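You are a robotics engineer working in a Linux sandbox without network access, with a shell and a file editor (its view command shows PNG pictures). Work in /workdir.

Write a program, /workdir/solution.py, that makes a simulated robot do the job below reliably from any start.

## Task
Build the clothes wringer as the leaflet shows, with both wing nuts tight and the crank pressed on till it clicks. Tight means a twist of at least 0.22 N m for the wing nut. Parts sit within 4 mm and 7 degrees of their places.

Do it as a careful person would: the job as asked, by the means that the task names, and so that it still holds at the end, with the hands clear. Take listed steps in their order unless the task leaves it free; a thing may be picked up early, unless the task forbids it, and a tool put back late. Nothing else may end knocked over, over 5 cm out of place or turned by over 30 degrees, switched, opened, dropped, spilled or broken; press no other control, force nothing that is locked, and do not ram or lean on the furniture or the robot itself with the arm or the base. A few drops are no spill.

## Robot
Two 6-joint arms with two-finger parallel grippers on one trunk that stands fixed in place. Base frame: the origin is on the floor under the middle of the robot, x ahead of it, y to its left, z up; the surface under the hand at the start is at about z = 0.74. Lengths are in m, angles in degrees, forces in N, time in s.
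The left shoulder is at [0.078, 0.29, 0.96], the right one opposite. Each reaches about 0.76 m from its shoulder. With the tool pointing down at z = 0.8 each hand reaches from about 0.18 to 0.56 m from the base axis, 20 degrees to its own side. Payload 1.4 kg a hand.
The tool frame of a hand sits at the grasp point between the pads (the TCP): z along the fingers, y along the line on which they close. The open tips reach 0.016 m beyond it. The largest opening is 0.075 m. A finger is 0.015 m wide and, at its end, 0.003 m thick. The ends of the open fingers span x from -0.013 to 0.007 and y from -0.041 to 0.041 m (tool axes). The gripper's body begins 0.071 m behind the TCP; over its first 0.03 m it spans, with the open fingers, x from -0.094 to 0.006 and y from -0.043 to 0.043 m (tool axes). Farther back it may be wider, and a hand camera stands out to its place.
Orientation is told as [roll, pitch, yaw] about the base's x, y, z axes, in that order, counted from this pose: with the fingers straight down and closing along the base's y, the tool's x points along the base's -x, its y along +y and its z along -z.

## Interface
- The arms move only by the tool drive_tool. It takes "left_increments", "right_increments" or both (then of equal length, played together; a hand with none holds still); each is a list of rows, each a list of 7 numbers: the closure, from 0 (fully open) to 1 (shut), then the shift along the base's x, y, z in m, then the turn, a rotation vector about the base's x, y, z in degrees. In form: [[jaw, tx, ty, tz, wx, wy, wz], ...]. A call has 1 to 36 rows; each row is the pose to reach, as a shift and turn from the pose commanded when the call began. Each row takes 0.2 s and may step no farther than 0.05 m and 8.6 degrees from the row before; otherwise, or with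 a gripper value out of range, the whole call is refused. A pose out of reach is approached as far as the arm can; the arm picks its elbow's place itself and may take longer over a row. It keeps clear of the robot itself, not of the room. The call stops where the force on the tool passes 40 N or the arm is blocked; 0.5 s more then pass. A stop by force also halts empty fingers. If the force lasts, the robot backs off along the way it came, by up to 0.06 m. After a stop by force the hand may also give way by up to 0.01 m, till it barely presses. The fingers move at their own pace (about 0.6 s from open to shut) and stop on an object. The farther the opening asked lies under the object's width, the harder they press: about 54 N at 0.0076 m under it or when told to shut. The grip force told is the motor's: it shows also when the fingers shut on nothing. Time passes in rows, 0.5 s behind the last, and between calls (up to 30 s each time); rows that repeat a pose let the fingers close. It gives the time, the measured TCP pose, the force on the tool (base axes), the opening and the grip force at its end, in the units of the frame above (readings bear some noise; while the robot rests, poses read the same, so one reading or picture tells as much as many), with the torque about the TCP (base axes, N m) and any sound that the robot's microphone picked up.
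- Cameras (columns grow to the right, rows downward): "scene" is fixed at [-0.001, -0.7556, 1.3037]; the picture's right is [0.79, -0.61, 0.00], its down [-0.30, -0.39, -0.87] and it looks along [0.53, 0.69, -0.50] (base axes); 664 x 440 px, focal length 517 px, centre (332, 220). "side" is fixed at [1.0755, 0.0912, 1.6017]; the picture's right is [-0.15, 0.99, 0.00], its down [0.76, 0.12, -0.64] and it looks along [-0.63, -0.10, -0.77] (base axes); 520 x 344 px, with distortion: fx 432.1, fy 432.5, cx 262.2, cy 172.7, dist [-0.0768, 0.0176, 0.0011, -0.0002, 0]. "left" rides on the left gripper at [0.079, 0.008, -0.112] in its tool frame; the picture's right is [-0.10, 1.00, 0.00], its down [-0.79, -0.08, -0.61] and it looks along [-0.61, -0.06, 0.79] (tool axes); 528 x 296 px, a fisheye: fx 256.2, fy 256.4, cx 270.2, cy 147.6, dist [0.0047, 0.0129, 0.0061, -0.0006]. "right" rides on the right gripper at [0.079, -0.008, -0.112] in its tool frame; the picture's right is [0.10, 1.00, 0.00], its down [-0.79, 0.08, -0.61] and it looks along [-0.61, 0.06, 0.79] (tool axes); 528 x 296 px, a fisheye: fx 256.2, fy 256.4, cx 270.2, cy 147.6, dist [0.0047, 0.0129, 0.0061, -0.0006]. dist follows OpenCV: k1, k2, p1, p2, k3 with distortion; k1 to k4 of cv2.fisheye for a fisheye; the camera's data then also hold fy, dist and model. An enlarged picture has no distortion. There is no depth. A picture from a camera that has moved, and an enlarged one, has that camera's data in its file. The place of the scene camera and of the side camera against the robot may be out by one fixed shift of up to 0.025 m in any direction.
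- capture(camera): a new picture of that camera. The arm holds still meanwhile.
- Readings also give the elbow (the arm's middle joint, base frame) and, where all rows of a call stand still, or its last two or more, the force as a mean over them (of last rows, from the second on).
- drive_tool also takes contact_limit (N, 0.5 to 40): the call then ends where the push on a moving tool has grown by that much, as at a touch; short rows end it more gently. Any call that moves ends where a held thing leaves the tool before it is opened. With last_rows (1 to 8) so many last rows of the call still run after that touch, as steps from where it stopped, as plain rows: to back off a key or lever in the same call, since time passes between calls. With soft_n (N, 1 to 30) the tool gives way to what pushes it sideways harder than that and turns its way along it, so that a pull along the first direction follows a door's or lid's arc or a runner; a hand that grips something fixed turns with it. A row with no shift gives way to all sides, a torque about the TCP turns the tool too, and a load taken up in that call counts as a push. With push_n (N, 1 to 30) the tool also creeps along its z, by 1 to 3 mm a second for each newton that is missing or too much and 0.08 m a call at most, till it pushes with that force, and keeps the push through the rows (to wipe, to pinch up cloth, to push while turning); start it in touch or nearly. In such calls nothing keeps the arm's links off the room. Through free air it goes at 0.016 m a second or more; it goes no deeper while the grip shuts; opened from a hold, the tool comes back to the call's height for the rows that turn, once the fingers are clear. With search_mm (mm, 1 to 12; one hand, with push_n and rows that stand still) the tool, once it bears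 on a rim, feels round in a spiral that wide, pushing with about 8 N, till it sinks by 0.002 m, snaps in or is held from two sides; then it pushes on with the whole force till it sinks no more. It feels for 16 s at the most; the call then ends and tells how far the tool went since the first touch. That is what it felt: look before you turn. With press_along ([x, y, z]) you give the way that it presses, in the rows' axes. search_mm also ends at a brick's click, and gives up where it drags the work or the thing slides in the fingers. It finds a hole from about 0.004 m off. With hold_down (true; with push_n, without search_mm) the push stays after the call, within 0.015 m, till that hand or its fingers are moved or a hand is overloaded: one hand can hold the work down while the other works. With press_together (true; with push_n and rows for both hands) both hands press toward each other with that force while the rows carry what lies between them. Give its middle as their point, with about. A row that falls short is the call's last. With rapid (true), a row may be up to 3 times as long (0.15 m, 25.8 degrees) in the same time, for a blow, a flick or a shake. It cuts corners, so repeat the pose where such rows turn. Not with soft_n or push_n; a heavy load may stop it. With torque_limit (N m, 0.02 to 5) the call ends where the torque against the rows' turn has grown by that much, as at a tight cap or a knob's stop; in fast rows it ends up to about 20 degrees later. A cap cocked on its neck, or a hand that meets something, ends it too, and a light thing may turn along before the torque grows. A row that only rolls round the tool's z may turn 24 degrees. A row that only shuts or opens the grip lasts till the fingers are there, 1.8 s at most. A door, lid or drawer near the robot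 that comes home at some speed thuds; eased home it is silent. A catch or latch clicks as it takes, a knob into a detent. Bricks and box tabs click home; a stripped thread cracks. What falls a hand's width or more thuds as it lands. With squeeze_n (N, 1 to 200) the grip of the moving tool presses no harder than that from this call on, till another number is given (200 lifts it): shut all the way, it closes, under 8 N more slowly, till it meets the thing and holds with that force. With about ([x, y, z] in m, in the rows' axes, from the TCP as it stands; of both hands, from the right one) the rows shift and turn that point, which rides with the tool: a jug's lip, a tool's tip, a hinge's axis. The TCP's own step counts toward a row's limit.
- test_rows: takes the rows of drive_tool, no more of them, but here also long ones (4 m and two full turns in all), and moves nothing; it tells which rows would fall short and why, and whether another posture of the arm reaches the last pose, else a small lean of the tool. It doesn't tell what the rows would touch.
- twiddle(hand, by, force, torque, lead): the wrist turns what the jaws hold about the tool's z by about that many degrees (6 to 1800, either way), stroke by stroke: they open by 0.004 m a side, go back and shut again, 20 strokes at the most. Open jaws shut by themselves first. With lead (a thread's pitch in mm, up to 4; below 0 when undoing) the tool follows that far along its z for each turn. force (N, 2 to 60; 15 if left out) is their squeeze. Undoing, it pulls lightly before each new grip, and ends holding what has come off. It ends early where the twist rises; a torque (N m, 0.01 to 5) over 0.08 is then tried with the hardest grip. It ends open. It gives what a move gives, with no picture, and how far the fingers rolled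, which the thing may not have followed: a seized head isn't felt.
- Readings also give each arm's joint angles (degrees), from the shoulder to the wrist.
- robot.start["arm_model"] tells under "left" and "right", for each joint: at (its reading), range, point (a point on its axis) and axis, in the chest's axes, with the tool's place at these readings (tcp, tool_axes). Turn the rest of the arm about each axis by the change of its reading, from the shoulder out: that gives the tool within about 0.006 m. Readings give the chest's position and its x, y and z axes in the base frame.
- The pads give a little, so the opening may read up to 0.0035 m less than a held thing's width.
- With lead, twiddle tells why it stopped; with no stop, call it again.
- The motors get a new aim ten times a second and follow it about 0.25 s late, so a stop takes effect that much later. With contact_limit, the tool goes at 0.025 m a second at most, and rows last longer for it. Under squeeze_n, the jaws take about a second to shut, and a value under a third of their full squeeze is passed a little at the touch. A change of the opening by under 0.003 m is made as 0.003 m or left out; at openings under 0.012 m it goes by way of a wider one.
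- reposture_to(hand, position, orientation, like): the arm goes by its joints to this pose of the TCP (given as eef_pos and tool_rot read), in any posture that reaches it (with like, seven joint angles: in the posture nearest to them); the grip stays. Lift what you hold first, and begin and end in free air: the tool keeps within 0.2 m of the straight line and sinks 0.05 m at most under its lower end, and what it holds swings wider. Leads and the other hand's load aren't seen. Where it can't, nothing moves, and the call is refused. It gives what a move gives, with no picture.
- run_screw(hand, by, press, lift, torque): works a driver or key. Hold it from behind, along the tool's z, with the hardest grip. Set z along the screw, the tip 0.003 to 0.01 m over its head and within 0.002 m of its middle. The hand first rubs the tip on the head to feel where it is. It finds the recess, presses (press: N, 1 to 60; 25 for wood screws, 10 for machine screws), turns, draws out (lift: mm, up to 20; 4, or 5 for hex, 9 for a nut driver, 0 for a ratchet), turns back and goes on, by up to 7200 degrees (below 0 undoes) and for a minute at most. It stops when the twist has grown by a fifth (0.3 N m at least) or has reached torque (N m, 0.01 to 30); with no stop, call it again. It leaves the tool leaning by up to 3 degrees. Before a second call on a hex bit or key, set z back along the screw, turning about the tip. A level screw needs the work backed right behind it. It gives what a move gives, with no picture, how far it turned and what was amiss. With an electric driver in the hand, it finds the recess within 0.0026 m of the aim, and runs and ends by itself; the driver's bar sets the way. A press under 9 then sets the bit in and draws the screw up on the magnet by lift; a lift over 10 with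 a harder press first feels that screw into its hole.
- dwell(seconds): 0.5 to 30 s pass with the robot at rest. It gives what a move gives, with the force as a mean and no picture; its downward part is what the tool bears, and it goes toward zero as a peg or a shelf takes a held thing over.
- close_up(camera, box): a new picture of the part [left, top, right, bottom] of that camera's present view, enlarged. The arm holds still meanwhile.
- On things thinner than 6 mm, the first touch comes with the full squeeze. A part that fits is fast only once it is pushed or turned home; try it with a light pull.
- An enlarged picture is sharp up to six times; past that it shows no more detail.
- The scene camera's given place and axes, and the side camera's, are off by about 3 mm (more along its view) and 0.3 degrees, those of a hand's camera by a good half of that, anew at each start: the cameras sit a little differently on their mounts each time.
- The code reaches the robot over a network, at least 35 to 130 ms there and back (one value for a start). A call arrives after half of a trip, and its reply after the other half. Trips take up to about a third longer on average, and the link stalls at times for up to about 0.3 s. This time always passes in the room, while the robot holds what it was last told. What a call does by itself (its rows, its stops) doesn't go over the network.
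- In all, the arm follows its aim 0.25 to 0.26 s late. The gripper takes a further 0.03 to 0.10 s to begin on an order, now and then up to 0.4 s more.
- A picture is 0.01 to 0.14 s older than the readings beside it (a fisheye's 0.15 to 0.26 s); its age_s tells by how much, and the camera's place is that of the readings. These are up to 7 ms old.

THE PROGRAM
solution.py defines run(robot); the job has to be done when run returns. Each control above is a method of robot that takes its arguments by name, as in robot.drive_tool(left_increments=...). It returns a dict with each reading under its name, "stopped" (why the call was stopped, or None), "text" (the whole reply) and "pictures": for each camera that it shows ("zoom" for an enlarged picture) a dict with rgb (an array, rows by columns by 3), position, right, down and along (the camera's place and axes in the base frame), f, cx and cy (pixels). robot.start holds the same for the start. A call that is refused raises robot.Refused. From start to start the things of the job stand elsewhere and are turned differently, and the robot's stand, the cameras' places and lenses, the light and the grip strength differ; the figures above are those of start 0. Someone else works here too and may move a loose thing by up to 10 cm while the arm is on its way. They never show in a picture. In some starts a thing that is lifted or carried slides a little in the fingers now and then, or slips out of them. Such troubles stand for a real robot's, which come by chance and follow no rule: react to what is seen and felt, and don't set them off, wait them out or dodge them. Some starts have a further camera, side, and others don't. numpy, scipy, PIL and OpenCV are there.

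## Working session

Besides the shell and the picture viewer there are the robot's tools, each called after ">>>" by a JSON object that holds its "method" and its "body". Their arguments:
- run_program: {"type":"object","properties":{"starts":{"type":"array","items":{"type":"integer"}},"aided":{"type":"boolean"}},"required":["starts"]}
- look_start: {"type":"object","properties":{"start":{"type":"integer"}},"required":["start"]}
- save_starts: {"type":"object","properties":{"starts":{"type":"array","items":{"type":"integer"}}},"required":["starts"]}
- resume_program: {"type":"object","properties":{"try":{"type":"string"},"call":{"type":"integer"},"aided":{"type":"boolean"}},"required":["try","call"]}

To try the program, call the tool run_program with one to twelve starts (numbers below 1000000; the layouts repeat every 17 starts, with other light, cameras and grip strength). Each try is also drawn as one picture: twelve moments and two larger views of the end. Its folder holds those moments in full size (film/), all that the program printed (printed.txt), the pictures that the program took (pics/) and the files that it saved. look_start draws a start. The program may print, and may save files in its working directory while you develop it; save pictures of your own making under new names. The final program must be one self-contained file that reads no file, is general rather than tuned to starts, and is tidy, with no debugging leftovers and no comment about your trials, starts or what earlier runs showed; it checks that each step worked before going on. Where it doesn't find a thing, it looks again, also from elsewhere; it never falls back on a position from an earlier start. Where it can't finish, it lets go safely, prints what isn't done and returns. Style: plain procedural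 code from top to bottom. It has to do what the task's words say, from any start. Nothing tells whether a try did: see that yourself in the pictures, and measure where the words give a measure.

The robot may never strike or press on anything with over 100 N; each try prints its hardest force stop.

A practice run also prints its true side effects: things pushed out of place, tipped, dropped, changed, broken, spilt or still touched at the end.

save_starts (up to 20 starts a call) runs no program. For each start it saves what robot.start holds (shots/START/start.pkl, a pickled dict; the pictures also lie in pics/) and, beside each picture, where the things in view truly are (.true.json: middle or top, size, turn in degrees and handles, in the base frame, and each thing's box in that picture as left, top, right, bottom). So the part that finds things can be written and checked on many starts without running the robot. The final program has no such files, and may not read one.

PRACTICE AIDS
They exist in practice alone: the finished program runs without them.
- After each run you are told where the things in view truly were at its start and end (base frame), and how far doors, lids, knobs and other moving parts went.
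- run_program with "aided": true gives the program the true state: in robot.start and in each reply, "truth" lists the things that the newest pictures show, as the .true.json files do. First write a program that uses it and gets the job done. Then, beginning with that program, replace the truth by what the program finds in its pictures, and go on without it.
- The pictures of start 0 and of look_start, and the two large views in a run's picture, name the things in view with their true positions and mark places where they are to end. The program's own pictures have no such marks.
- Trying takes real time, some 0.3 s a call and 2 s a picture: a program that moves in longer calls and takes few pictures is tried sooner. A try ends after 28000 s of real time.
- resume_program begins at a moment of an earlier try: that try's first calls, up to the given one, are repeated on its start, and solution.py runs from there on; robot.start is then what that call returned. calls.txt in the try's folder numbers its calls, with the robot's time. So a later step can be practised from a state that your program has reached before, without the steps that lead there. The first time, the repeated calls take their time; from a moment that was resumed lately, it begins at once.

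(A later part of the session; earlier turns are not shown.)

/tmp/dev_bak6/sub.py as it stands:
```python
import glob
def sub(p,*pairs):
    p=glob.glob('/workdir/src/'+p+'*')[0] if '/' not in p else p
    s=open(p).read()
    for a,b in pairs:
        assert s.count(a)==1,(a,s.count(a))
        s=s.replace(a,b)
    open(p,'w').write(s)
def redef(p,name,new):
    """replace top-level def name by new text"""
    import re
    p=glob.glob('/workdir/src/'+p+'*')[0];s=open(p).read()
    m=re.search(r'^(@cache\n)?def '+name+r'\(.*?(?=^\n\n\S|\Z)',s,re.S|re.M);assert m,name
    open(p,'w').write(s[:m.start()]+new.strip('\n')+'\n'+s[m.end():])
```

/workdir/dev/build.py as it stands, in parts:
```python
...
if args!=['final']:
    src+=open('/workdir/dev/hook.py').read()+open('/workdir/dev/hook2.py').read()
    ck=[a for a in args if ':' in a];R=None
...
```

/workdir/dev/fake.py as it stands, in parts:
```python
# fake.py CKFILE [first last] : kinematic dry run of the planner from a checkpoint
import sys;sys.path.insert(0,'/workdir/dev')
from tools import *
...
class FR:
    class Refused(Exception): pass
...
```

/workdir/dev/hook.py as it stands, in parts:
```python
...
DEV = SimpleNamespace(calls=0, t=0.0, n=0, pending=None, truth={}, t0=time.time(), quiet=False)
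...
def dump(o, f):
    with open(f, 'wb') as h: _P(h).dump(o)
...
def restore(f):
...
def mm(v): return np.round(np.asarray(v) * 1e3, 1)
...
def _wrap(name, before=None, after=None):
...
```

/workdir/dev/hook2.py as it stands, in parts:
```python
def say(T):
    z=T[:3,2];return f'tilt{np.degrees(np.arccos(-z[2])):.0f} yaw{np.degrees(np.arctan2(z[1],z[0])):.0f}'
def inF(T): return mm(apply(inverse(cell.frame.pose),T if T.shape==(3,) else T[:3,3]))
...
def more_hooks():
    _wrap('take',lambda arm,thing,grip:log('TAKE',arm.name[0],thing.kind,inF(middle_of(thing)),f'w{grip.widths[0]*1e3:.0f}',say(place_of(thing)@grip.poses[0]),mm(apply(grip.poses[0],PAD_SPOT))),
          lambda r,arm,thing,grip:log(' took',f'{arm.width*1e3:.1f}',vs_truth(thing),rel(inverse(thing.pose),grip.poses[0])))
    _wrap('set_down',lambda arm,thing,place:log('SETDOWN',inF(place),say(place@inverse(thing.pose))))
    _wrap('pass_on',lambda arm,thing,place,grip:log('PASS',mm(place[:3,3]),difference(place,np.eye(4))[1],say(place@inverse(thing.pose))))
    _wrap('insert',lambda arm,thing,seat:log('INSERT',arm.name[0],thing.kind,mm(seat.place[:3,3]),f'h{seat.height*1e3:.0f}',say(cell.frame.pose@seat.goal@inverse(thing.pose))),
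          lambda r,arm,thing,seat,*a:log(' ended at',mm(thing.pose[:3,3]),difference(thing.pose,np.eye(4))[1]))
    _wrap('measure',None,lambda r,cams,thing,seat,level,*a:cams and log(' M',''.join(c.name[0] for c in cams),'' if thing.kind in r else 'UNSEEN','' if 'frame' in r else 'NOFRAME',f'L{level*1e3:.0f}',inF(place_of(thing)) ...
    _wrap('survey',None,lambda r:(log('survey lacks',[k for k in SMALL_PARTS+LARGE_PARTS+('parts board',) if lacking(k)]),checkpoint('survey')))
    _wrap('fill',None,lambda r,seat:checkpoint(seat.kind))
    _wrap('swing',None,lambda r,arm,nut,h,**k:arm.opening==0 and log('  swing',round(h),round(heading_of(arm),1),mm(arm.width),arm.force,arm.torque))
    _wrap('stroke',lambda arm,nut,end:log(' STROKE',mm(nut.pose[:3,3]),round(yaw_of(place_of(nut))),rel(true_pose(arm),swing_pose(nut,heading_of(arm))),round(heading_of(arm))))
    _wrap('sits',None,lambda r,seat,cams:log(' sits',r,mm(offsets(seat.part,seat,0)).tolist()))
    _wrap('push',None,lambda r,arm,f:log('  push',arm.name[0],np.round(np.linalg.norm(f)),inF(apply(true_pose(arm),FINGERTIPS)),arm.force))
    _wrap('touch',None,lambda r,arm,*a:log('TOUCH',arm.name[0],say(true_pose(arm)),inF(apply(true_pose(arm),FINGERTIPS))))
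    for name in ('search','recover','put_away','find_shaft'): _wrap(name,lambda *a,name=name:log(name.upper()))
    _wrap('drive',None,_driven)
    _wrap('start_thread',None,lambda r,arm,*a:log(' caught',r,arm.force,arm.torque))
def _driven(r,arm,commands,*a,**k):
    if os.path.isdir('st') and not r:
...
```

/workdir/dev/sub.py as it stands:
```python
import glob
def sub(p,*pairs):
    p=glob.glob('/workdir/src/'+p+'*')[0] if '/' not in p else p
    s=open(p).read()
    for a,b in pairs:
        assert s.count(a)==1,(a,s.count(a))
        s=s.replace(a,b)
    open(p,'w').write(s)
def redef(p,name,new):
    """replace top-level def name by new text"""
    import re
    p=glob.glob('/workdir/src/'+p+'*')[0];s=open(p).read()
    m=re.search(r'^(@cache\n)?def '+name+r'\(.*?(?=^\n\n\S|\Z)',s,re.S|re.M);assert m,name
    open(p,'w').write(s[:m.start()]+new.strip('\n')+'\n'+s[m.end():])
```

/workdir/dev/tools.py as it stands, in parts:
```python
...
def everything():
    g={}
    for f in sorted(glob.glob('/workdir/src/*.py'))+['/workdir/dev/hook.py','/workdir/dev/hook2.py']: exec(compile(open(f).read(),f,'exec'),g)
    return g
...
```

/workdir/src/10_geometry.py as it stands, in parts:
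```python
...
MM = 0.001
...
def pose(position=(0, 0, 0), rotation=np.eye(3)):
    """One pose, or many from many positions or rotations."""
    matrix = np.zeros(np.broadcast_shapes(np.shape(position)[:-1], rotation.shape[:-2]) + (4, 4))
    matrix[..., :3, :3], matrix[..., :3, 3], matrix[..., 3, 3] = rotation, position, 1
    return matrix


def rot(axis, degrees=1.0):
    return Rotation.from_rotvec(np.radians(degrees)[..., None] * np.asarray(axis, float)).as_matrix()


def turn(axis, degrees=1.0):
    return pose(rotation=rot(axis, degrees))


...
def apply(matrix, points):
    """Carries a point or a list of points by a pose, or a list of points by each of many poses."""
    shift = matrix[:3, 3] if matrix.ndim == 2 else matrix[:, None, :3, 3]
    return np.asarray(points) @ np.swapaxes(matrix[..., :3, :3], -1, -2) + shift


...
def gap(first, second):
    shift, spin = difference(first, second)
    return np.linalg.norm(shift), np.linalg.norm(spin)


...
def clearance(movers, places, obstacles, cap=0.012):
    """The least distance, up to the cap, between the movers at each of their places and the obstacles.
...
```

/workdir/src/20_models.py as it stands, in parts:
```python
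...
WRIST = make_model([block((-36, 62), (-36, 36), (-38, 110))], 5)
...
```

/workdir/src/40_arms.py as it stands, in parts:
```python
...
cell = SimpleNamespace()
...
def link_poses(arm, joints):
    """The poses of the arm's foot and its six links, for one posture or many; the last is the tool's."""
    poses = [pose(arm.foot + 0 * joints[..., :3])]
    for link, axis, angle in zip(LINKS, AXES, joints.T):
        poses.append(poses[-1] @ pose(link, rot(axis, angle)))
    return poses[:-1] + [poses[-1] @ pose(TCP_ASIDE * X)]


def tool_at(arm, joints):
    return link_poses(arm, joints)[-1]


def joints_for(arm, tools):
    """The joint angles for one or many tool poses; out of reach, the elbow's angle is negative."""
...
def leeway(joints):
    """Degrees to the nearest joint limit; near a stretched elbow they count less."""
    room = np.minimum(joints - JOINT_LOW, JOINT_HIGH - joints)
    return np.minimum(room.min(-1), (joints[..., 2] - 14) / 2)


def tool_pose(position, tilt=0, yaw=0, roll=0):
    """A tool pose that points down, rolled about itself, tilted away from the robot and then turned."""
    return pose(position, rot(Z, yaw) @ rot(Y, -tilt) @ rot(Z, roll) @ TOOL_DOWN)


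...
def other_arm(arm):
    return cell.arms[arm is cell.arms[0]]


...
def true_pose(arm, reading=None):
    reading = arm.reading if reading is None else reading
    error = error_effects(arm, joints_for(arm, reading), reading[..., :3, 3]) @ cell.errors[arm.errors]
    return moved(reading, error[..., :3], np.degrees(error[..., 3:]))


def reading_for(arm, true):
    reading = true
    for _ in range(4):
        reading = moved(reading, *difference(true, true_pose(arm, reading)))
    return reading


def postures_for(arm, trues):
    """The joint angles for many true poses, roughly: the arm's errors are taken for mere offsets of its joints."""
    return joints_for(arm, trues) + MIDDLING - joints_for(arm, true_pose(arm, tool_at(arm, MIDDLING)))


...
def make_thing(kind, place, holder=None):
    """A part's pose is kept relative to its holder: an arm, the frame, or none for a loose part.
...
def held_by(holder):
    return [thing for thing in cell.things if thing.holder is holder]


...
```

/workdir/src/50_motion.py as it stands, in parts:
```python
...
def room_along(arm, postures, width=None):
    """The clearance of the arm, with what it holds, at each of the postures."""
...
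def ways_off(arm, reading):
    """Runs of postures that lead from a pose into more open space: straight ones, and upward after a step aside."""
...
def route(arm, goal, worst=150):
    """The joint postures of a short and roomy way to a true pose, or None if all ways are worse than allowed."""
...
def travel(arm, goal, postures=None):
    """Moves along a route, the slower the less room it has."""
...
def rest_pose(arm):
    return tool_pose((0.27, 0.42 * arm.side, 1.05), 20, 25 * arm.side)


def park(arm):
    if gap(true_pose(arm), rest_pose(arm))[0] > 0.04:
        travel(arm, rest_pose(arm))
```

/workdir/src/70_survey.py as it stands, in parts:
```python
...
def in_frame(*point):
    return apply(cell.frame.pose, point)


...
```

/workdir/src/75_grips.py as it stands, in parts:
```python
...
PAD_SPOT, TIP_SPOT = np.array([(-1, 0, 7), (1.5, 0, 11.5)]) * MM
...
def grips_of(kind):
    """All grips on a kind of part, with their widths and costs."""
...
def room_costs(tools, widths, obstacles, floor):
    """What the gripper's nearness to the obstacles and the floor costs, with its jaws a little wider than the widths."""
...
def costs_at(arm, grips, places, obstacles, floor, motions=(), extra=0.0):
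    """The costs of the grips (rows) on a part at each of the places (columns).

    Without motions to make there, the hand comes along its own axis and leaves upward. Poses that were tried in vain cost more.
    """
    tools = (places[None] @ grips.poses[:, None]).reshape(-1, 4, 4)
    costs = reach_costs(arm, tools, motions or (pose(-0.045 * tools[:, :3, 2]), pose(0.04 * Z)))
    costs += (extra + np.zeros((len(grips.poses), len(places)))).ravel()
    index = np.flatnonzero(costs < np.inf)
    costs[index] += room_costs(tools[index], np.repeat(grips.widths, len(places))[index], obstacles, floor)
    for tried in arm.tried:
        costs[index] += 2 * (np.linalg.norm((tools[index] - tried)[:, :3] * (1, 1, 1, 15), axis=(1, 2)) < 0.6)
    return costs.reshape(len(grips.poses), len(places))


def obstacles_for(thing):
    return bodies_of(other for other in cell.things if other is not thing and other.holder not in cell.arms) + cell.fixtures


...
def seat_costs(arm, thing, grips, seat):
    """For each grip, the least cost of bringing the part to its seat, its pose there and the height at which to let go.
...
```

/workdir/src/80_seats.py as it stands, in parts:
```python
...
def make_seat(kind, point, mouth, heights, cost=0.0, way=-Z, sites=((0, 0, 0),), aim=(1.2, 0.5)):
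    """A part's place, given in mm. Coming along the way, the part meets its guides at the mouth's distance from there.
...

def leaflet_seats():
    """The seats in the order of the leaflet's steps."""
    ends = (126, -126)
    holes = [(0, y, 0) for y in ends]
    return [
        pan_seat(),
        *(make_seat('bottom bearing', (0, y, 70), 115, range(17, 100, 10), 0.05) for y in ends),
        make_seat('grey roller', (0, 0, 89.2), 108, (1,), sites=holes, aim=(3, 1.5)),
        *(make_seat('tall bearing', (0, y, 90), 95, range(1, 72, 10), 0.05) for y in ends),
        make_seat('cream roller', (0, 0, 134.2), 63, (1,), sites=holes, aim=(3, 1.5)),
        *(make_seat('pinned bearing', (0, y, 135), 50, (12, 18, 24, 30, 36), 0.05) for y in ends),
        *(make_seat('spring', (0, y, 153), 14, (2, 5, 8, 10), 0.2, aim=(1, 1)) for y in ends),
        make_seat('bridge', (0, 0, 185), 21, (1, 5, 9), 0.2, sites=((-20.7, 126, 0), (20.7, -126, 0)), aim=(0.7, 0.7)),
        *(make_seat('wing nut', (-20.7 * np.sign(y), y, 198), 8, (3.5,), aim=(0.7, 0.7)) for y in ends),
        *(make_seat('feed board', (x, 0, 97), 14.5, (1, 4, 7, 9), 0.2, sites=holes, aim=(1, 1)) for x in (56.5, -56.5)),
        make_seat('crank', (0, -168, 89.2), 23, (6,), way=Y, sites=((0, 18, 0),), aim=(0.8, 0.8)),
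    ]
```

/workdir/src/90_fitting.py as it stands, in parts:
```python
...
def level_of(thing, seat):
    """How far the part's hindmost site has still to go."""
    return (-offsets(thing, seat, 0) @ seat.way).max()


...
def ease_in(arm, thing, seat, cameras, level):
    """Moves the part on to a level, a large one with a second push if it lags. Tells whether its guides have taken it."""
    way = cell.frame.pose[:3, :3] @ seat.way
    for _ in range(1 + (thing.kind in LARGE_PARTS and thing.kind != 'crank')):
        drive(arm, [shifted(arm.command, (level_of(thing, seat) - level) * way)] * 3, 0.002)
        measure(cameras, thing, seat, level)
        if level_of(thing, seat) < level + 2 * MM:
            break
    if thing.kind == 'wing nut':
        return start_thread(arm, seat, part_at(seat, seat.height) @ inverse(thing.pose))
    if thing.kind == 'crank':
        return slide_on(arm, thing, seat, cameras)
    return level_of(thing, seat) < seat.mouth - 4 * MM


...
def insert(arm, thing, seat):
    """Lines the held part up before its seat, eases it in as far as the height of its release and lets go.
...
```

```bash
cd /workdir; pkill -f fake.py; sleep 1; pkill -f fake.py;sleep 1; pkill -f fake.py; sleep 1; pkill -f fake.py; python3 - <<'E'
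import sys;sys.path.insert(0,'/workdir/dev')
from sub import *
sub('90',("    return level_of(thing, seat) < seat.mouth - 4 * MM\n","    return level_of(thing, seat) < max(seat.mouth - 4 * MM, level + 2 * MM)\n"))
E
(for s in 6 8 15; do timeout 1500 python3 -u dev/fake.py $s 0 17 > /tmp/fake_$s.txt 2>&1; done &) ; for s in 2 9; do timeout 280 python3 -u dev/fake.py $s 0 17 > /tmp/fake_$s.txt 2>&1; done;  for s in 6 8 15 2 9; do echo "--- $s"; grep -E '^[a-zA-Z]' /tmp/fake_$s.txt | head -12| cut -c1-200; tail -1 /tmp/fake_$s.txt; done
```

```text
--- 6
[522 860s] == crank cpu 205
--- 8
crank: no clear way for the left arm
crank: no clear way for the left arm
crank: no clear way for the left arm
[543 907s] == crank cpu 160
--- 15
[23 36s] == drip pan cpu 9
--- 2
[519 876s] == crank cpu 163
--- 9
feed board: no clear way for the right arm
feed board: no clear way for the right arm
feed board: no clear way for the right arm
feed board: no clear way for the right arm
feed board: no clear way for the right arm
[584 969s] == crank cpu 218
```

```bash
cd /workdir; grep -v -E ' (M|settle|took|ended|sits|push) ' /tmp/fake_8.txt | tail -22 | cut -c1-150;  grep -v -E ' (M|settle|took|ended|sits|push) ' /tmp/fake_9.txt | grep -A30 -E '== wing nut' | tail -34 | cut -c1-150; grep -E 'INSERT|SETDOWN|PASS|TAKE' /tmp/fake_6.txt | cut -c1-120 | tail -28
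```

```text
[433 716s] PASS [296.9   1.8 886.2] [ 57.99 -15.54 140.  ] tilt52 yaw111
[435 721s] TAKE l feed board [-253.2 -112.2  149.5] w10 tilt48 yaw-3 [10. 40.  5.]
[447 741s] INSERT l feed board [-56.5   0.   97. ] h1 tilt90 yaw19
[462 764s] == feed board cpu 139
[462 764s] FIND_SHAFT
crank: no clear way for the left arm
[462 764s] RECOVER
[468 772s] FIND_SHAFT
crank: no clear way for the left arm
[468 772s] RECOVER
[474 779s] FIND_SHAFT
crank: no clear way for the left arm
[474 779s] RECOVER
[476 781s]   !! leeway [-65.69  55.03 100.86 -41.81  85.09  60.64]
[480 787s] FIND_SHAFT
[486 813s] TAKE l crank [-181.1 -238.8   27. ] w6 tilt38 yaw-97 [  0.   -2.8 -30. ]
[495 827s] PASS [271.7  94.1 909. ] [ 23.51 -40.73  56.77] tilt5 yaw-120
[497 833s] TAKE r crank [-254.5  -11.8  149.2] w21 tilt57 yaw110 [  0.  -40.  -54.5]
[509 851s] INSERT r crank [   0.  -168.    89.2] h6 tilt40 yaw89
[531 887s] TOUCH l tilt60 yaw-86 [  0.  134.7  50. ]
[539 902s] TOUCH r tilt85 yaw74 [   0.2 -186.9   88.9]
[543 907s] == crank cpu 160
[368 608s] SETDOWN [-198.7   16.2   15.2] tilt10 yaw90
[374 624s] TAKE r wing nut [-198.5   26.7   15.2] w36 tilt10 yaw-90 [ 0.   4.  16.2]
[383 637s] INSERT r wing nut [  20.7 -126.   198. ] h4 tilt80 yaw61
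[397 658s] == wing nut cpu 147
[398 663s] TAKE r feed board [ -60.5 -431.5   20. ] w46 tilt51 yaw1 [  0. -30.   7.]
[407 675s] PASS [ 300.  -100.  1004.8] [  0.   0. 180.] tilt50 yaw90
[409 680s] TAKE l feed board [-147.9  -66.   269.4] w10 tilt90 yaw-70 [ -17. -131.    5.]
[421 700s] INSERT l feed board [56.5  0.  97. ] h9 tilt90 yaw-69
[438 724s] == feed board cpu 160
[439 729s] TAKE l feed board [-60.4 372.3  20.5] w46 tilt30 yaw3 [  0. -30.   7.]
[448 743s] PASS [ 298.2   -3.1 1006.3] [-23.51  40.73  56.77] tilt52 yaw-81
[450 748s] TAKE r feed board [-146.8   34.4  269. ] w10 tilt46 yaw46 [10. 40.  5.]
[462 769s] INSERT r feed board [-56.5   0.   97. ] h1 tilt90 yaw-9
feed board: no clear way for the right arm
[462 769s] RECOVER
[467 774s] INSERT r feed board [-56.5   0.   97. ] h1 tilt90 yaw-9
feed board: no clear way for the right arm
[467 774s] RECOVER
[472 779s] INSERT r feed board [-56.5   0.   97. ] h1 tilt90 yaw-9
feed board: no clear way for the right arm
[473 780s] RECOVER
[478 786s] INSERT r feed board [-56.5   0.   97. ] h1 tilt90 yaw-9
feed board: no clear way for the right arm
[478 786s] RECOVER
[483 791s] INSERT r feed board [-56.5   0.   97. ] h1 tilt90 yaw-9
feed board: no clear way for the right arm
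[484 792s] RECOVER
[489 798s] PASS [ 380.     0.  1004.8] [ 0.  0. 90.] tilt90 yaw80
[491 802s] TAKE l feed board [-66.7  33.1 269.4] w10 tilt90 yaw-80 [-10. -40.   5.]
[503 827s] INSERT l feed board [-56.5   0.   97. ] h1 tilt90 yaw11
[521 854s] == feed board cpu 186
[521 854s] FIND_SHAFT
[527 875s] TAKE l crank [-180.3 -235.7   21.1] w6 tilt40 yaw-92 [  0.   -2.8 -30. ]
[536 890s] PASS [ 281.3  -89.2 1037. ] [ 0.  0. 60.] tilt50 yaw-120
[207 342s] TAKE r pinned bearing [-134.7  -87.2   22.5] w27 tilt29 yaw-0 [-11.   0.  16.]
[216 354s] INSERT r pinned bearing [   0. -126.  135.] h18 tilt30 yaw1
[232 378s] TAKE l spring [-247.9    5.1   17.7] w17 tilt29 yaw-76 [ 0.  -0.1 31.7]
[241 390s] INSERT l spring [  0. 126. 153.] h2 tilt30 yaw1
[257 415s] TAKE l spring [-98.2  56.6  22.4] w17 tilt41 yaw-3 [ 0.   0.  26.6]
[266 427s] INSERT l spring [   0. -126.  153.] h10 tilt100 yaw1
[281 454s] TAKE r bridge [ -61.7 -345.4   22.1] w56 tilt40 yaw1 [0. 0. 9.]
[290 469s] INSERT r bridge [  0.   0. 185.] h1 tilt40 yaw91
[309 497s] TAKE l wing nut [-204.2 -109.5   17. ] w4 tilt50 yaw-89 [-13.5   0.   18. ]
[318 509s] INSERT l wing nut [-20.7 126.  198. ] h4 tilt50 yaw11
[333 532s] TAKE r wing nut [-228.5  143.8   13. ] w36 tilt28 yaw149 [ 0.   2.6 11.6]
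[342 545s] SETDOWN [-204.3  -27.8   15.3] tilt30 yaw-60
[347 556s] TAKE r wing nut [-199.2  -36.9   15.3] w36 tilt30 yaw120 [ 0.   2.6 17.4]
[356 572s] INSERT r wing nut [  20.7 -126.   198. ] h4 tilt60 yaw51
[371 600s] TAKE r feed board [ -61.8 -428.6   21.7] w46 tilt50 yaw1 [0. 0. 7.]
[380 612s] PASS [296.5 100.  886.5] [ 68.88  -0.   166.3 ] tilt63 yaw121
[382 619s] TAKE l feed board [-205.6  184.2  149.6] w10 tilt76 yaw-76 [ -13. -131.    5.]
[394 639s] INSERT l feed board [56.5  0.  97. ] h9 tilt90 yaw-69
[412 669s] TAKE l feed board [-61.  376.8  20.8] w46 tilt20 yaw1 [  0. -30.   7.]
[421 684s] PASS [296.9  -1.8 886.5] [-11.78  43.95  28.43] tilt48 yaw-123
[423 689s] TAKE r feed board [-206.8   84.1  150. ] w10 tilt48 yaw3 [-10.  40.   5.]
[435 709s] INSERT r feed board [-56.5   0.   97. ] h1 tilt90 yaw-19
[451 736s] TAKE r crank [-183.6 -235.3   29.6] w21 tilt17 yaw63 [  0.  -28.  -54.5]
[460 754s] PASS [309.1  27.5 909.3] [-23.51 -40.73 -56.77] tilt61 yaw108
[462 758s] TAKE l crank [-206.9   84.3  149.7] w21 tilt57 yaw-110 [0. 9. 0.]
[474 776s] PASS [ 278.4 -100.   917.2] [ 0.  0. 90.] tilt40 yaw-0
[476 784s] TAKE r crank [-207.6  -15.6  149.8] w21 tilt36 yaw126 [  0.  -40.  -54.5]
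[488 806s] INSERT r crank [   0.  -168.    89.2] h6 tilt36 yaw37
```

```bash
cd /workdir; python3 - <<'E'
import sys;sys.path.insert(0,'/workdir/dev')
from sub import *
sub('/workdir/dev/hook2.py',("    _wrap('drive',None,_driven)\n","""    _wrap('drive',None,_driven)
    _wrap('route',None,lambda r,arm,goal,worst=0:r is None and worst>1000 and dump(dict(cell=vars(cell),goal=goal,arm=arm),('st' if os.path.isdir('st') else '/tmp')+f'/noway{DEV.calls:04d}.pkl'))
"""))
E
pkill -f fake.py; rm -f /tmp/noway*; (timeout 500 python3 -u dev/fake.py 8 14 17 > /tmp/fake_8.txt 2>&1 &); timeout 500 python3 -u dev/fake.py 9 14 16 > /tmp/fake_9.txt 2>&1; sleep 20; ls /tmp/noway*; grep -c "no clear" /tmp/fake_8.txt /tmp/fake_9.txt; cat src/10_geometry.py | sed -n 95,203p
```

```text
/tmp/noway0064.pkl
/tmp/noway0069.pkl
/tmp/noway0075.pkl
/tmp/noway0079.pkl
/tmp/noway0080.pkl
/tmp/noway0085.pkl
/tmp/noway0086.pkl
/tmp/noway0091.pkl
/tmp/noway0111.pkl
/tmp/noway0116.pkl
/tmp/fake_8.txt:3
/tmp/fake_9.txt:8
                     for place, radius in profile for a in angles])


def depth_in(planes, points):
    """How far points lie outside a convex solid (negative inside)."""
    return (points @ planes[:, :3].T + planes[:, 3]).max(axis=-1)


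def make_model(shapes, spacing=1.5, marks=(), above=-np.inf):
    """A union of convex shapes with points sampled on its edges above a height. Marks add edges but no matter."""
    hulls = [ConvexHull(shape * MM) for shape in list(shapes) + list(marks)]
    solids = [np.unique(np.round(np.vstack([hull.equations, np.c_[np.eye(3), -hull.max_bound], np.c_[-np.eye(3), hull.min_bound]]), 6), axis=0)
              for hull in hulls[:len(shapes)]]
    rows = []
    for index, hull in enumerate(hulls):
        samples = []
        for face, neighbours in enumerate(hull.neighbors):
            for corner, other in enumerate(neighbours):
                first, second = hull.equations[face, :3], hull.equations[other, :3]
                if other < face or first @ second > 0.9995:
                    continue
                a, b = hull.points[np.delete(hull.simplices[face], corner)]
                length = np.linalg.norm(b - a)
                count = max(1, round(length / (spacing * MM)))
                for share in (np.arange(count) + 0.5) / count:
                    samples.append([*(a + share * (b - a)), *(b - a) / length, *first, *second, length / count])
        samples = np.array(samples)
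        points, first, second = samples[:, :3], samples[:, 6:9], samples[:, 9:12]
        sharp = (first * second).sum(1) < 0.85
        covered = np.zeros((3, len(points)), bool)
        for probe, way in enumerate((first + second, first - second, second - first)):
            for planes in solids[:index] + solids[index + 1:] if index < len(solids) else ():
                covered[probe] |= depth_in(planes, points + 0.3 * MM * unit(way)) < 0
        keep = np.where(sharp, covered.sum(0) % 2 == 0, ~covered[0])
        rows.append(np.column_stack([samples, sharp])[keep])
    rows = np.vstack(rows)
    corners = [hull.points[hull.vertices] for hull in hulls[:len(shapes)]]
    middles = np.array([(c.min(0) + c.max(0)) / 2 for c in corners])
    everything = np.vstack(corners)
    outline = np.vstack([everything, rows[:, :3]])
    outline = outline[np.unique(np.round(outline / (2 * spacing * MM)), axis=0, return_index=True)[1]]
    rows = rows[rows[:, 2] > above * MM]
    return SimpleNamespace(
        points=rows[:, :3], tangents=rows[:, 3:6], first=rows[:, 6:9], second=rows[:, 9:12],
        lengths=rows[:, 12], sharp=rows[:, 13] > 0, solids=solids, middles=middles, outline=outline, pieces=corners, holes=(),
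        corners=everything[ConvexHull(everything).vertices], boxes=np.array([(c.min(0), c.max(0)) for c in corners]),
        radii=np.array([np.linalg.norm(c - m, axis=1).max() for c, m in zip(corners, middles)]),
        centre=(everything.min(0) + everything.max(0)) / 2, size=np.linalg.norm(np.ptp(everything, axis=0)) / 2)


def hidden(model, eye, points):
    """Which of the points the model hides from the eye, all in the model's frame."""
    result = np.zeros(len(points), bool)
    rays = eye - points
    lengths = (rays * rays).sum(1)
    for planes, middle, radius in zip(model.solids, model.middles, model.radii):
        share = np.clip(((middle - points) * rays).sum(1) / lengths, 0, 1)
        near = np.flatnonzero(~result & (((points + share[:, None] * rays - middle) ** 2).sum(1) < radius ** 2))
        if len(near):
            height = points[near] @ planes[:, :3].T + planes[:, 3] + 0.15 * MM
            slope = rays[near] @ planes[:, :3].T + 1e-12
            crossing = -height / slope
            result[near] = np.where(slope < 0, crossing, 0).max(1).clip(0) < np.where(slope > 0, crossing, 1).min(1)
    return result


def screened(bodies, eye, points):
    """Which of the points any of the bodies, a list of (model, pose), hides from the eye."""
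    result = np.zeros(len(points), bool)
    for model, place in bodies:
        back = inverse(place)
        result[~result] = hidden(model, apply(back, eye), apply(back, points[~result]))
    return result


def distances(model, points, cap):
    """How far points lie from the model, up to the cap, all in the model's frame."""
    flat = points.reshape(-1, 3)
    result = np.full(len(flat), cap)
    near = np.arange(len(flat))
    for axis, (low, high) in enumerate(zip(model.boxes[:, 0].min(0), model.boxes[:, 1].max(0))):
        near = near[np.abs(flat[near, axis] - (low + high) / 2) < (high - low) / 2 + cap]
    columns = flat[near].T.copy()
    for planes, (low, high) in zip(model.solids, model.boxes) if len(near) else ():
        inside = near[((columns > low[:, None] - cap) & (columns < high[:, None] + cap)).all(0)]
        if len(inside):
            result[inside] = np.minimum(result[inside], depth_in(planes, flat[inside]))
    return result.reshape(points.shape[:-1])


def clearance(movers, places, obstacles, cap=0.012):
    """The least distance, up to the cap, between the movers at each of their places and the obstacles.

    Movers and obstacles are lists of (model, pose); the movers' poses are relative to the places.
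    """
    result = np.full(len(places), cap)
    for model, offset in movers:
        poses = places @ offset
        centres = apply(poses, model.centre[None])[:, 0]
        for other, place in obstacles:
            local = apply(inverse(place), centres)[:, None]
            apart = np.maximum(other.boxes[:, 0] - local, local - other.boxes[:, 1]).clip(0)
            near = np.flatnonzero((np.linalg.norm(apart, axis=2).min(1) < model.size + cap) & (result > -2 * MM))
            for some in np.array_split(near, len(near) // 300 + 1) if len(near) else ():
                relative = inverse(place) @ poses[some]
                ours = distances(other, apply(relative, model.outline), cap).min(1)
                theirs = distances(model, apply(inverse(relative), other.outline), cap).min(1)
                result[some] = np.minimum.reduce([result[some], ours, theirs])
    return result
```

```bash
cd /workdir; cat > /tmp/nw.py <<'E'
import sys,glob;sys.path.insert(0,'/workdir/dev')
from tools import *
g=everything();globals().update(g)
for f in sys.argv[1:]:
    d=restore(f);arm,goal=d['arm'],d['goal']
    start, end = arm.joints, joints_for(arm, reading_for(arm, goal))
    print(f,arm.name,[t.kind for t in held_by(arm)],start,end,leeway(np.array([start,end])),mm(room_along(arm,[start,end])),inF(true_pose(arm)),inF(goal))
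    for e in (start,end):
        for run in ways_off(arm,tool_at(arm,e))[1:]: print('  ',mm(tool_at(arm,run[-1])[:3,3]-tool_at(arm,e)[:3,3]),mm(room_along(arm,run)))
        print()
E
grep -B1 "no clear" /tmp/fake_8.txt /tmp/fake_9.txt | head -12; python3 /tmp/nw.py /tmp/noway0064.pkl /tmp/noway0080.pkl
```

```text
/tmp/fake_8.txt-[79 128s] FIND_SHAFT
/tmp/fake_8.txt:crank: no clear way for the left arm
--
/tmp/fake_8.txt-[85 136s] FIND_SHAFT
/tmp/fake_8.txt:crank: no clear way for the left arm
--
/tmp/fake_8.txt-[91 143s] FIND_SHAFT
/tmp/fake_8.txt:crank: no clear way for the left arm
--
/tmp/fake_9.txt-[64 106s] INSERT r feed board [-56.5   0.   97. ] h1 tilt90 yaw-9
/tmp/fake_9.txt:feed board: no clear way for the right arm
--Traceback (most recent call last):
  File "/tmp/nw.py", line 5, in <module>
    d=restore(f);arm,goal=d['arm'],d['goal']
  File "/workdir/dev/hook.py", line 21, in restore
    d = undump(f); vars(cell).clear(); vars(cell).update(d['cell'])
  File "/workdir/dev/hook.py", line 19, in undump
    def undump(f): return _U(open(f, 'rb')).load()
                          ~~~~~~~~~~~~~~~~~~~~~~^^
AttributeError: Can't get attribute 'FR' on <module '__main__' from '/tmp/nw.py'>
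```

```bash
cd /workdir; sed -i 's/^for f in sys.argv/class FR: pass\nfor f in sys.argv/' /tmp/nw.py; python3 /tmp/nw.py /tmp/noway0064.pkl /tmp/noway0079.pkl; sed -n '/^STAND/,+6p;/^WRIST/,+3p;/^HAND/,+8p' src/20_models.py
```

```text
/tmp/noway0064.pkl right ['feed board'] [ 70.37  -9.83 110.26  34.24 -16.94 -87.03] [ 64.1   56.04  99.5  -68.23 -73.24 -95.45] [30.97  5.77] [25.  -6.7] [-180.2   56.4  267.4] [-53.6  40.2 134.5]
   [ 0. -0. 40.] [25. 25. 25. 25.]
   [-25.1 -27.1  33.6] [25. 25. 25. 25.]
   [  0.  -0. 100.] [25. 25. 25. 25.]
   [-38.2 -58.6  70. ] [25. 25. 25. 25.]
   [-55.3 -59.7  74. ] [25. 25. 25. 25.]
   [  0.  -0. 180.] [25. 25. 25. 25.]
   [-120.    0.   50.] [ 25.   25.    8.6 -18.7]
   [-180.    0.  100.] [ 25.    7.4 -36.2 -45.1]
   [-54.6 -83.8 150. ] [25. 25. 25. 25.]
   [-54.6 -83.8 250. ] [25. 25. 25. 25.]
   [-109.2 -167.6  120. ] [25. 25. 25. 25.]
   [ 30.   0. 150.] [25. 25. 25. 25.]
   [-30.  -0. 150.] [25. 25. 25. 25.]
   [-20.1 -21.7 176.9] [25. 25. 25. 25.]

   [-0. -0. 40.] [-6.5 -6.2 -6.  -5.8]
   [-49.4   8.   -0.7] [-16.3 -25.7 -35.2 -44.4]
   [ -0.   0. 100.] [-6.2 -1.2 -4.8 10.6]
   [-52.  -46.8  70. ] [-17.6 -16.8   0.2  16.8]
   [ -0.  -0. 180.] [-5.8  0.6 25.  25. ]
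   [-74.4 -66.9 150. ] [-14.1  22.4  25.   25. ]
   [-74.4 -66.9 250. ] [10.9 25.  25.  25. ]
   [ 30.   0. 150.] [-12.4  -6.    9.9  25. ]
   [-30.   0. 150.] [-30.2  -2.6  24.6  25. ]
   [-39.5   6.4 149.5] [-36.9  -4.   25.   25. ]

/tmp/noway0079.pkl left [] [-55.74  60.1   97.39 -61.6   75.26  78.65] [ 31.2  -12.83  85.67  87.33  -3.68   1.21] [ 6.74 13.67] [22. 25.] [-118.8  -57.2  102.2] [-287.1  307.6  309.8]
   [-0.  0. 40.] [22.1 22.2 22.2 22.3]
   [-47.1 -16.8   1.3] [19.6 12.2  2.4 -7.3]
   [ -0.   0. 100.] [22.2 25.  25.  18. ]
   [-58.4  38.5  70. ] [16.2  4.9 -8.4  4. ]
   [ -0.   0. 180.] [24.2 24.5 -3.2 -4.4]
   [-83.5  55.  150. ] [12.4 10.  25.  25. ]
   [-83.5  55.  250. ] [12.4 25.  -2.6 -7.9]
   [ 30.  -0. 150.] [10.7 18.8 12.  -4.2]
   [-30.   0. 150.] [ 5.9  5.9 25.   1.6]
   [-37.7 -13.4 151. ] [ 0.5  0.5 25.   2.4]

   [ 0.  0. 40.] [25. 25. 25. 25.]
   [-16.1  -6.   46.9] [25. 25. 25. 25.]

HAND = hand_model()
CAMERA = camera_model()
STAND = stand_model()
STAND = stand_model()
WRIST = make_model([block((-36, 62), (-36, 36), (-38, 110))], 5)
WRIST = make_model([block((-36, 62), (-36, 36), (-38, 110))], 5)
WRIST = make_model([block((-36, 62), (-36, 36), (-38, 110))], 5)
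FOREARM = make_model([block((-35, 75), (-36, 36), (-35, 225))], 6)
FOREARM = make_model([block((-35, 75), (-36, 36), (-35, 225))], 6)
FOREARM = make_model([block((-35, 75), (-36, 36), (-35, 225))], 6)
LEAFLET = make_model([prism([(115, 0), (265, 290), (400, 290), (400, 0)], -290, 290, axis=1)], 12)
LEAFLET = make_model([prism([(115, 0), (265, 290), (400, 290), (400, 0)], -290, 290, axis=1)], 12)
LEAFLET = make_model([prism([(115, 0), (265, 290), (400, 290), (400, 0)], -290, 290, axis=1)], 12)
COILS = [spring_model(spin) for spin in range(0, 360, 30)]
COILS = [spring_model(spin) for spin in range(0, 360, 30)]
COILS = [spring_model(spin) for spin in range(0, 360, 30)]
WEIGHTS = {'grey roller': 5.4, 'cream roller': 5.0, 'bridge': 1.3, 'feed board': 0.8, 'drip pan': 1.0, 'crank': 0.8}
WEIGHTS = {'grey roller': 5.4, 'cream roller': 5.0, 'bridge': 1.3, 'feed board': 0.8, 'drip pan': 1.0, 'crank': 0.8}
MODELS = {
MODELS = {
```

```bash
cd /workdir; python3 - <<'E'
import sys;sys.path.insert(0,'/workdir/dev')
from sub import *
redef('50','park','''
def park(arm):
    """Brings the arm to its rest, and before it the other one if that is in the way."""
    if gap(true_pose(arm), rest_pose(arm))[0] > 0.04:
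        postures = route(arm, rest_pose(arm), 300)
        if postures is None and gap(true_pose(other_arm(arm)), rest_pose(other_arm(arm)))[0] > 0.04:
            travel(other_arm(arm), rest_pose(other_arm(arm)))
        travel(arm, rest_pose(arm), postures)
''')
sub('75',("""    costs[index] += room_costs(tools[index], np.repeat(grips.widths, len(places))[index], obstacles, floor)
""","""    costs[index] += room_costs(tools[index], np.repeat(grips.widths, len(places))[index], obstacles, floor)
    index = np.flatnonzero(costs < costs.min() + 12)
    wrists = link_poses(arm, postures_for(arm, tools[index]))[4]
    costs[index[clearance([(WRIST, np.eye(4))], wrists, obstacles) < 0.01]] = np.inf
"""))
sub('/workdir/dev/fake.py',("class FR:\n    class Refused(Exception): pass\n","FR=SimpleNamespace(Refused=ZeroDivisionError)\n"))
E
(timeout 500 python3 -u dev/fake.py 8 14 17 > /tmp/fake_8.txt 2>&1 &); timeout 500 python3 -u dev/fake.py 9 14 17 > /tmp/fake_9.txt 2>&1; sleep 5; grep -E 'INSERT|SETDOWN|PASS|TAKE|^[a-zA-Z]|==' /tmp/fake_8.txt /tmp/fake_9.txt -h | cut -c1-120
```

```text
[0 0s] TAKE l feed board [-62.8 378.3  21.5] w46 tilt50 yaw-0 [0. 0. 7.]
[9 11s] PASS [ 296.5 -100.   886.2] [ 0. 45.  0.] tilt63 yaw-121
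[11 18s] TAKE r feed board [-252.3 -212.2  150.6] w10 tilt76 yaw76 [ -17. -131.    5.]
[23 37s] INSERT r feed board [56.5  0.  97. ] h9 tilt90 yaw69
[40 62s] == feed board cpu 15
[41 67s] TAKE r feed board [ -63.2 -437.4   21.4] w46 tilt30 yaw-2 [  0. -30.   7.]
[50 80s] PASS [296.9   1.8 886.2] [ 57.99 -15.54 140.  ] tilt52 yaw111
[52 85s] TAKE l feed board [-253.2 -112.2  149.5] w10 tilt48 yaw-3 [10. 40.  5.]
feed board: zero-size array to reduction operation minimum which has no identity
feed board: zero-size array to reduction operation minimum which has no identity
feed board: zero-size array to reduction operation minimum which has no identity
feed board: zero-size array to reduction operation minimum which has no identity
feed board: zero-size array to reduction operation minimum which has no identity
feed board: zero-size array to reduction operation minimum which has no identity
feed board: zero-size array to reduction operation minimum which has no identity
feed board: zero-size array to reduction operation minimum which has no identity
Traceback (most recent call last):
RuntimeError: the feed board could not be fitted
[0 0s] TAKE r feed board [ -60.5 -431.5   20. ] w46 tilt51 yaw1 [  0. -30.   7.]
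[9 11s] PASS [ 300.  -100.  1004.8] [  0.   0. 180.] tilt50 yaw90
[11 17s] TAKE l feed board [-147.9  -66.   269.4] w10 tilt90 yaw-70 [ -17. -131.    5.]
[23 37s] INSERT l feed board [56.5  0.  97. ] h9 tilt90 yaw-69
[40 61s] == feed board cpu 15
[41 66s] TAKE l feed board [-60.4 372.3  20.5] w46 tilt10 yaw5 [0. 0. 7.]
Traceback (most recent call last):
AttributeError: 'types.SimpleNamespace' object has no attribute 'pose'
```

```bash
cd /workdir; sed -i 's/index = np.flatnonzero(costs < costs.min() + 12)/index = np.flatnonzero(costs < costs.min(initial=np.inf) + 12)/' src/75_grips.py; tail -12 /tmp/fake_9.txt | cut -c1-160; sed -n 1,95p src/10_geometry.py
```

```text
[53 86s] SEARCH
Traceback (most recent call last):
  File "/workdir/src/70_survey.py", line 133, in search
    forget_gone(views)
    ~~~~~~~~~~~^^^^^^^
  File "/workdir/src/70_survey.py", line 110, in forget_gone
    showing = [view for view in views if in_picture(view, project(view, middle), 60)
                                                          ~~~~~~~^^^^^^^^^^^^^^
  File "/workdir/src/30_vision.py", line 14, in project
    local = apply(inverse(view.pose), points)
                          ^^^^^^^^^
AttributeError: 'types.SimpleNamespace' object has no attribute 'pose'
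"""Builds the clothes wringer of the leaflet with both arms.

Every part has a solid model. The models are fitted to the edges in the cameras' pictures, which gives the
poses of the parts and, from the frame, the true poses of the hands. Grips are chosen by reach and clearance.
Lengths are in m (the models' drawings in mm), angles in degrees, poses are 4 x 4 matrices in the base frame.
"""
from functools import cache
from types import SimpleNamespace

import cv2
import numpy as np
from scipy.ndimage import minimum_filter1d
from scipy.spatial import ConvexHull
from scipy.spatial.transform import Rotation

MM = 0.001
X, Y, Z = np.eye(3)


# ---------------------------------------------------------------- poses

def pose(position=(0, 0, 0), rotation=np.eye(3)):
    """One pose, or many from many positions or rotations."""
    matrix = np.zeros(np.broadcast_shapes(np.shape(position)[:-1], rotation.shape[:-2]) + (4, 4))
    matrix[..., :3, :3], matrix[..., :3, 3], matrix[..., 3, 3] = rotation, position, 1
    return matrix


def rot(axis, degrees=1.0):
    return Rotation.from_rotvec(np.radians(degrees)[..., None] * np.asarray(axis, float)).as_matrix()


def turn(axis, degrees=1.0):
    return pose(rotation=rot(axis, degrees))


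def inverse(matrix):
    return np.linalg.inv(matrix)


def apply(matrix, points):
    """Carries a point or a list of points by a pose, or a list of points by each of many poses."""
    shift = matrix[:3, 3] if matrix.ndim == 2 else matrix[:, None, :3, 3]
    return np.asarray(points) @ np.swapaxes(matrix[..., :3, :3], -1, -2) + shift


def unit(vectors):
    return vectors / (np.linalg.norm(vectors, axis=-1, keepdims=True) + 1e-12)


def shifted(matrix, shift):
    return pose(shift) @ matrix


def difference(target, start):
    """The shift and the rotation vector (degrees) that lead from start to target, in base axes."""
    spin = Rotation.from_matrix(target[:3, :3] @ start[:3, :3].T).as_rotvec(degrees=True)
    return target[:3, 3] - start[:3, 3], spin


def moved(start, shift, spin):
    return pose(start[..., :3, 3] + shift, rot(spin) @ start[..., :3, :3])


def about(place, motion):
    """A motion given in the axes of a pose, as a motion in the base frame."""
    return place @ motion @ inverse(place)


def gap(first, second):
    shift, spin = difference(first, second)
    return np.linalg.norm(shift), np.linalg.norm(spin)


def blend(start, target, share):
    shift, spin = difference(target, start)
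    return moved(start, share * shift, share * spin)


# ---------------------------------------------------------------- solid models

def prism(outline, low, high, axis=2):
    """Corners of a convex outline drawn out along an axis."""
    return np.array([np.insert(np.array(point, float), axis, end) for point in outline for end in (low, high)])


def block(x, y, z):
    return np.array([(a, b, c) for a in x for b in y for c in z], float)


def lathe(profile, centre=(0, 0), axis=2, sides=20):
    """Corners of a convex turned shape; the profile lists (place along the axis, radius)."""
    angles = np.arange(sides) * 2 * np.pi / sides
    return np.array([np.insert(centre + radius * np.array([np.cos(a), np.sin(a)]), axis, place)
                     for place, radius in profile for a in angles])
```

```bash
cd /workdir; (timeout 500 python3 -u dev/fake.py 8 14 17 > /tmp/fake_8.txt 2>&1 &); timeout 500 python3 -u dev/fake.py 9 14 17 > /tmp/fake_9.txt 2>&1; sleep 5; grep -E 'INSERT|SETDOWN|PASS|TAKE|PUT|^[a-zA-Z]|==' /tmp/fake_8.txt /tmp/fake_9.txt -h | cut -c1-120
```

```text
[0 0s] TAKE l feed board [-62.8 378.3  21.5] w46 tilt50 yaw-0 [0. 0. 7.]
[9 11s] PASS [ 296.5 -100.   886.2] [ 0. 45.  0.] tilt63 yaw-121
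[11 18s] TAKE r feed board [-252.3 -212.2  150.6] w10 tilt76 yaw76 [ -17. -131.    5.]
[23 37s] INSERT r feed board [56.5  0.  97. ] h9 tilt90 yaw69
[40 62s] == feed board cpu 15
[41 67s] TAKE r feed board [ -63.2 -437.4   21.4] w46 tilt30 yaw-2 [  0. -30.   7.]
[50 80s] PASS [296.9   1.8 886.2] [ 57.99 -15.54 140.  ] tilt52 yaw111
[52 85s] TAKE l feed board [-253.2 -112.2  149.5] w10 tilt48 yaw-3 [10. 40.  5.]
[64 105s] INSERT l feed board [-56.5   0.   97. ] h1 tilt90 yaw19
[79 128s] == feed board cpu 25
[0 0s] TAKE r feed board [ -60.5 -431.5   20. ] w46 tilt51 yaw1 [  0. -30.   7.]
[9 11s] PASS [ 300.  -100.  1004.8] [  0.   0. 180.] tilt50 yaw90
[11 17s] TAKE l feed board [-147.9  -66.   269.4] w10 tilt90 yaw-70 [ -17. -131.    5.]
[23 37s] INSERT l feed board [56.5  0.  97. ] h9 tilt90 yaw-69
[40 61s] == feed board cpu 15
[41 66s] TAKE l feed board [-60.4 372.3  20.5] w46 tilt10 yaw5 [0. 0. 7.]
[50 81s] PUT_AWAY
Traceback (most recent call last):
AttributeError: 'types.SimpleNamespace' object has no attribute 'pose'
```

```bash
cd /workdir; cat > /tmp/a.py <<'E'
import sys,glob;sys.path.insert(0,'/workdir/dev')
from tools import *
g=everything();globals().update(g)
d=restore('/tmp/fail.pkl');seat=cell.seats[15]
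th=make_thing('feed board',pose((.4,.33,.76),rot(Z,90)));cell.things.append(th)
G=grips_of('feed board')
for arm in cell.arms:
    c,goals,h=seat_costs(arm,th,G,seat);c=c+G.costs
    print(arm.name,(c<np.inf).sum())
    for i in np.argsort(c)[:400:20]:
        if c[i]<np.inf:
            T=cell.frame.pose@goals[i]@G.poses[i];print(round(c[i],1),G.widths[i],say(T),mm(apply(G.poses[i],PAD_SPOT)),h[i],mm(clearance([(WRIST,np.eye(4))],link_poses(arm,postures_for(arm,T[None]))[4],obstacles_for(th),.03)),leeway(postures_for(arm,T)).round())
E
python3 /tmp/a.py; sed -n '/^def stand_model/,/^$/p' src/20_models.py
```

```text
left 0
right 0
def stand_model():
    """The robot's platform, its mast and the feet of its arms in the base frame, with the berth that the arms give them."""
    feet = [lathe([(865, 62), (1030, 58)], (65, y), sides=8) for y in (300, -300)]
    return make_model([block((-100, 168), (-470, 470), (770, 865)), block((-100, 10), (-50, 50), (865, 1500)), *feet], 8)
```

```bash
cd /workdir; sed -i 's/wrists, obstacles) < 0.01\]\] = np.inf/wrists, obstacles) < -0.01]] = np.inf/' src/75_grips.py; cat >> /tmp/a.py <<'E'
    for i in np.argsort(c)[:0]: pass
import itertools
print('end grips')
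for arm in cell.arms:
  for yaw in (0,20,40,50,60,70,80,90):
    T=tool_pose(in_frame(-.0565-.013,arm.side*.128,.111),90,-arm.side*yaw,0)
    for roll in (90,-90):
        J=postures_for(arm,T@turn(Z,roll));print(arm.name,yaw,roll,J.round(),leeway(J).round())
E
python3 /tmp/a.py
```

```text
left 20
1.9 0.01 tilt90 yaw1 [ 10. -40.   5.] 0.001 [-4.8] 11.0
right 2
3.5 0.01 tilt90 yaw-9 [10. 40.  5.] 0.001 [-7.6] 2.0
end grips
left 0 90 [-57.  59. 127. -96.  58.  91.] -22.0
left 0 -90 [ -45.   65.  141. -116.   47.  -89.] -42.0
left 20 90 [ -51.   62.  137. -110.   32.   91.] -36.0
left 20 -90 [ -30.   67.  143. -121.   11.  -89.] -47.0
left 40 90 [ -38.   67.  143. -120.   -1.   91.] -46.0
left 40 -90 [ -15.   64.  140. -114.  -24.  -89.] -40.0
left 50 90 [ -29.   67.  143. -121.  -19.   91.] -47.0
left 50 -90 [ -10.   61.  135. -107.  -39.  -89.] -33.0
left 60 90 [ -21.   66.  142. -118.  -38.   91.] -44.0
left 60 -90 [  -7.   59.  130. -100.  -52.  -89.] -26.0
left 70 90 [ -15.   64.  139. -113.  -54.   91.] -39.0
left 70 -90 [ -5.  59. 124. -93. -64. -89.] -19.0
left 80 90 [ -10.   61.  135. -107.  -69.   91.] -33.0
left 80 -90 [ -4.  59. 117. -86. -75. -89.] -12.0
left 90 90 [  -6.   59.  130. -100.  -82.   91.] -26.0
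left 90 -90 [ -5.  60. 110. -80. -84. -89.] -6.0
right 0 90 [  31.   71.  149. -133.  -31.   85.] -59.0
right 0 -90 [  49.   60.  139. -112.  -49.  -95.] -38.0
right 20 90 [  12.   71.  149. -132.    8.   85.] -58.0
right 20 -90 [  39.   68.  147. -127.  -19.  -95.] -53.0
right 40 90 [  -1.   63.  142. -118.   42.   85.] -44.0
right 40 -90 [  21.   72.  149. -134.   19.  -95.] -60.0
right 50 90 [  -5.   59.  138. -109.   55.   85.] -35.0
right 50 -90 [  12.   70.  149. -131.   39.  -95.] -57.0
right 60 90 [  -6.   57.  132. -101.   67.   85.] -27.0
right 60 -90 [   4.   67.  146. -125.   56.  -95.] -51.0
right 70 90 [ -7.  57. 125. -94.  77.  85.] -20.0
right 70 -90 [  -1.   63.  142. -117.   72.  -95.] -43.0
right 80 90 [ -6.  57. 118. -87.  87.  85.] -13.0
right 80 -90 [  -5.   59.  137. -109.   85.  -95.] -35.0
right 90 90 [ -5.  72.  66. 130.  87. -95.] -29.0
right 90 -90 [ -6.  61.  95. 111.  86.  85.] -10.0
```

```bash
cd /workdir; python3 - <<'E'
import sys;sys.path.insert(0,'/workdir/dev')
from sub import *
sub('75',("""    costs[index[clearance([(WRIST, np.eye(4))], wrists, obstacles) < -0.01]] = np.inf
""","""    costs[index] += np.interp(clearance([(WRIST, np.eye(4))], wrists, obstacles), (0, 2 * MM, 0.012), (1e6, 3, 0))
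    costs[costs > 1e3] = np.inf
"""))
sub('80',("""def leaflet_seats():""","""def board_seat(x):
    seat = make_seat('feed board', (x, 0, 97), 14.5, (1, 4, 7, 9), 0.2, sites=((0, 126, 0), (0, -126, 0)), aim=(1, 1))
    seat.releases += [(turn(Y, side * lean), cost, height * MM) for side in (1, -1) for lean, cost, height in ((8, 2, 7), (15, 3, 9))]
    return seat


def leaflet_seats():"""),("""        *(make_seat('feed board', (x, 0, 97), 14.5, (1, 4, 7, 9), 0.2, sites=holes, aim=(1, 1)) for x in (56.5, -56.5)),
""","""        board_seat(56.5),
        board_seat(-56.5),
"""))
E
python3 /tmp/a.py | grep -B100 "end grips"; sed -n '/^def plank/,/^$/p;/^def finger/,/^$/p;/^def hand_model/,/^$/p' src/20_models.py; grep -n "plank" src/20_models.py
```

```text
left 4
4.6 0.01 tilt90 yaw11 [ 10. -40.   5.] 0.001 [6.4] 4.0
right 0
end grips
def plank_model(width, thickness, holes):
    """Origin under the middle, the length along y."""
    marks = [lathe([(thickness - 0.1, 3.7), (thickness, 3.7)], (x, y), sides=16) for x in holes for y in (126, -126)]
    model = make_model([block((-width / 2, width / 2), (-140, 140), (0, thickness))], marks=marks)
    model.holes = block(holes, (126, -126), (thickness,)) * MM
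    return model

def finger_model(side):
    """In tool axes, with the pad's face at y = 0."""
    sections = [(16, 6.5, -0.3, 0, 1.9), (4, 6.8, -10.6, 0, 4.3), (-10, 7.2, -23.7, 0.6, 6.3),
                (-25, 7.6, -37, 1.4, 11.1), (-40, 8, -48.2, 2.2, 17.2), (-52, 8.4, -69.1, 2.8, 22.1),
                (-62, 8.6, -93.7, 3.3, 22.5), (-71, 8.6, -93.7, 3.3, 22.5)]
    rings = [block((front, back), (side * inner, side * outer), (z,)) for z, front, back, inner, outer in sections]
    return make_model([np.vstack(pair) for pair in zip(rings, rings[1:])], 1.2)

def hand_model():
    """The gripper behind its fingers, in tool axes."""
    return make_model([block((-92, 7), (-44, 44), (-88, -65)), lathe([(-195, 30), (-88, 30)], (-44, 0), sides=10),
                       block((-100, -70), (-17, 17), (-122, -88))], 2.5)

49:def plank_model(width, thickness, holes):
151:    'bridge': plank_model(56, 12, (20.7, -20.7)),
152:    'feed board': plank_model(46, 10, (0,)),
```

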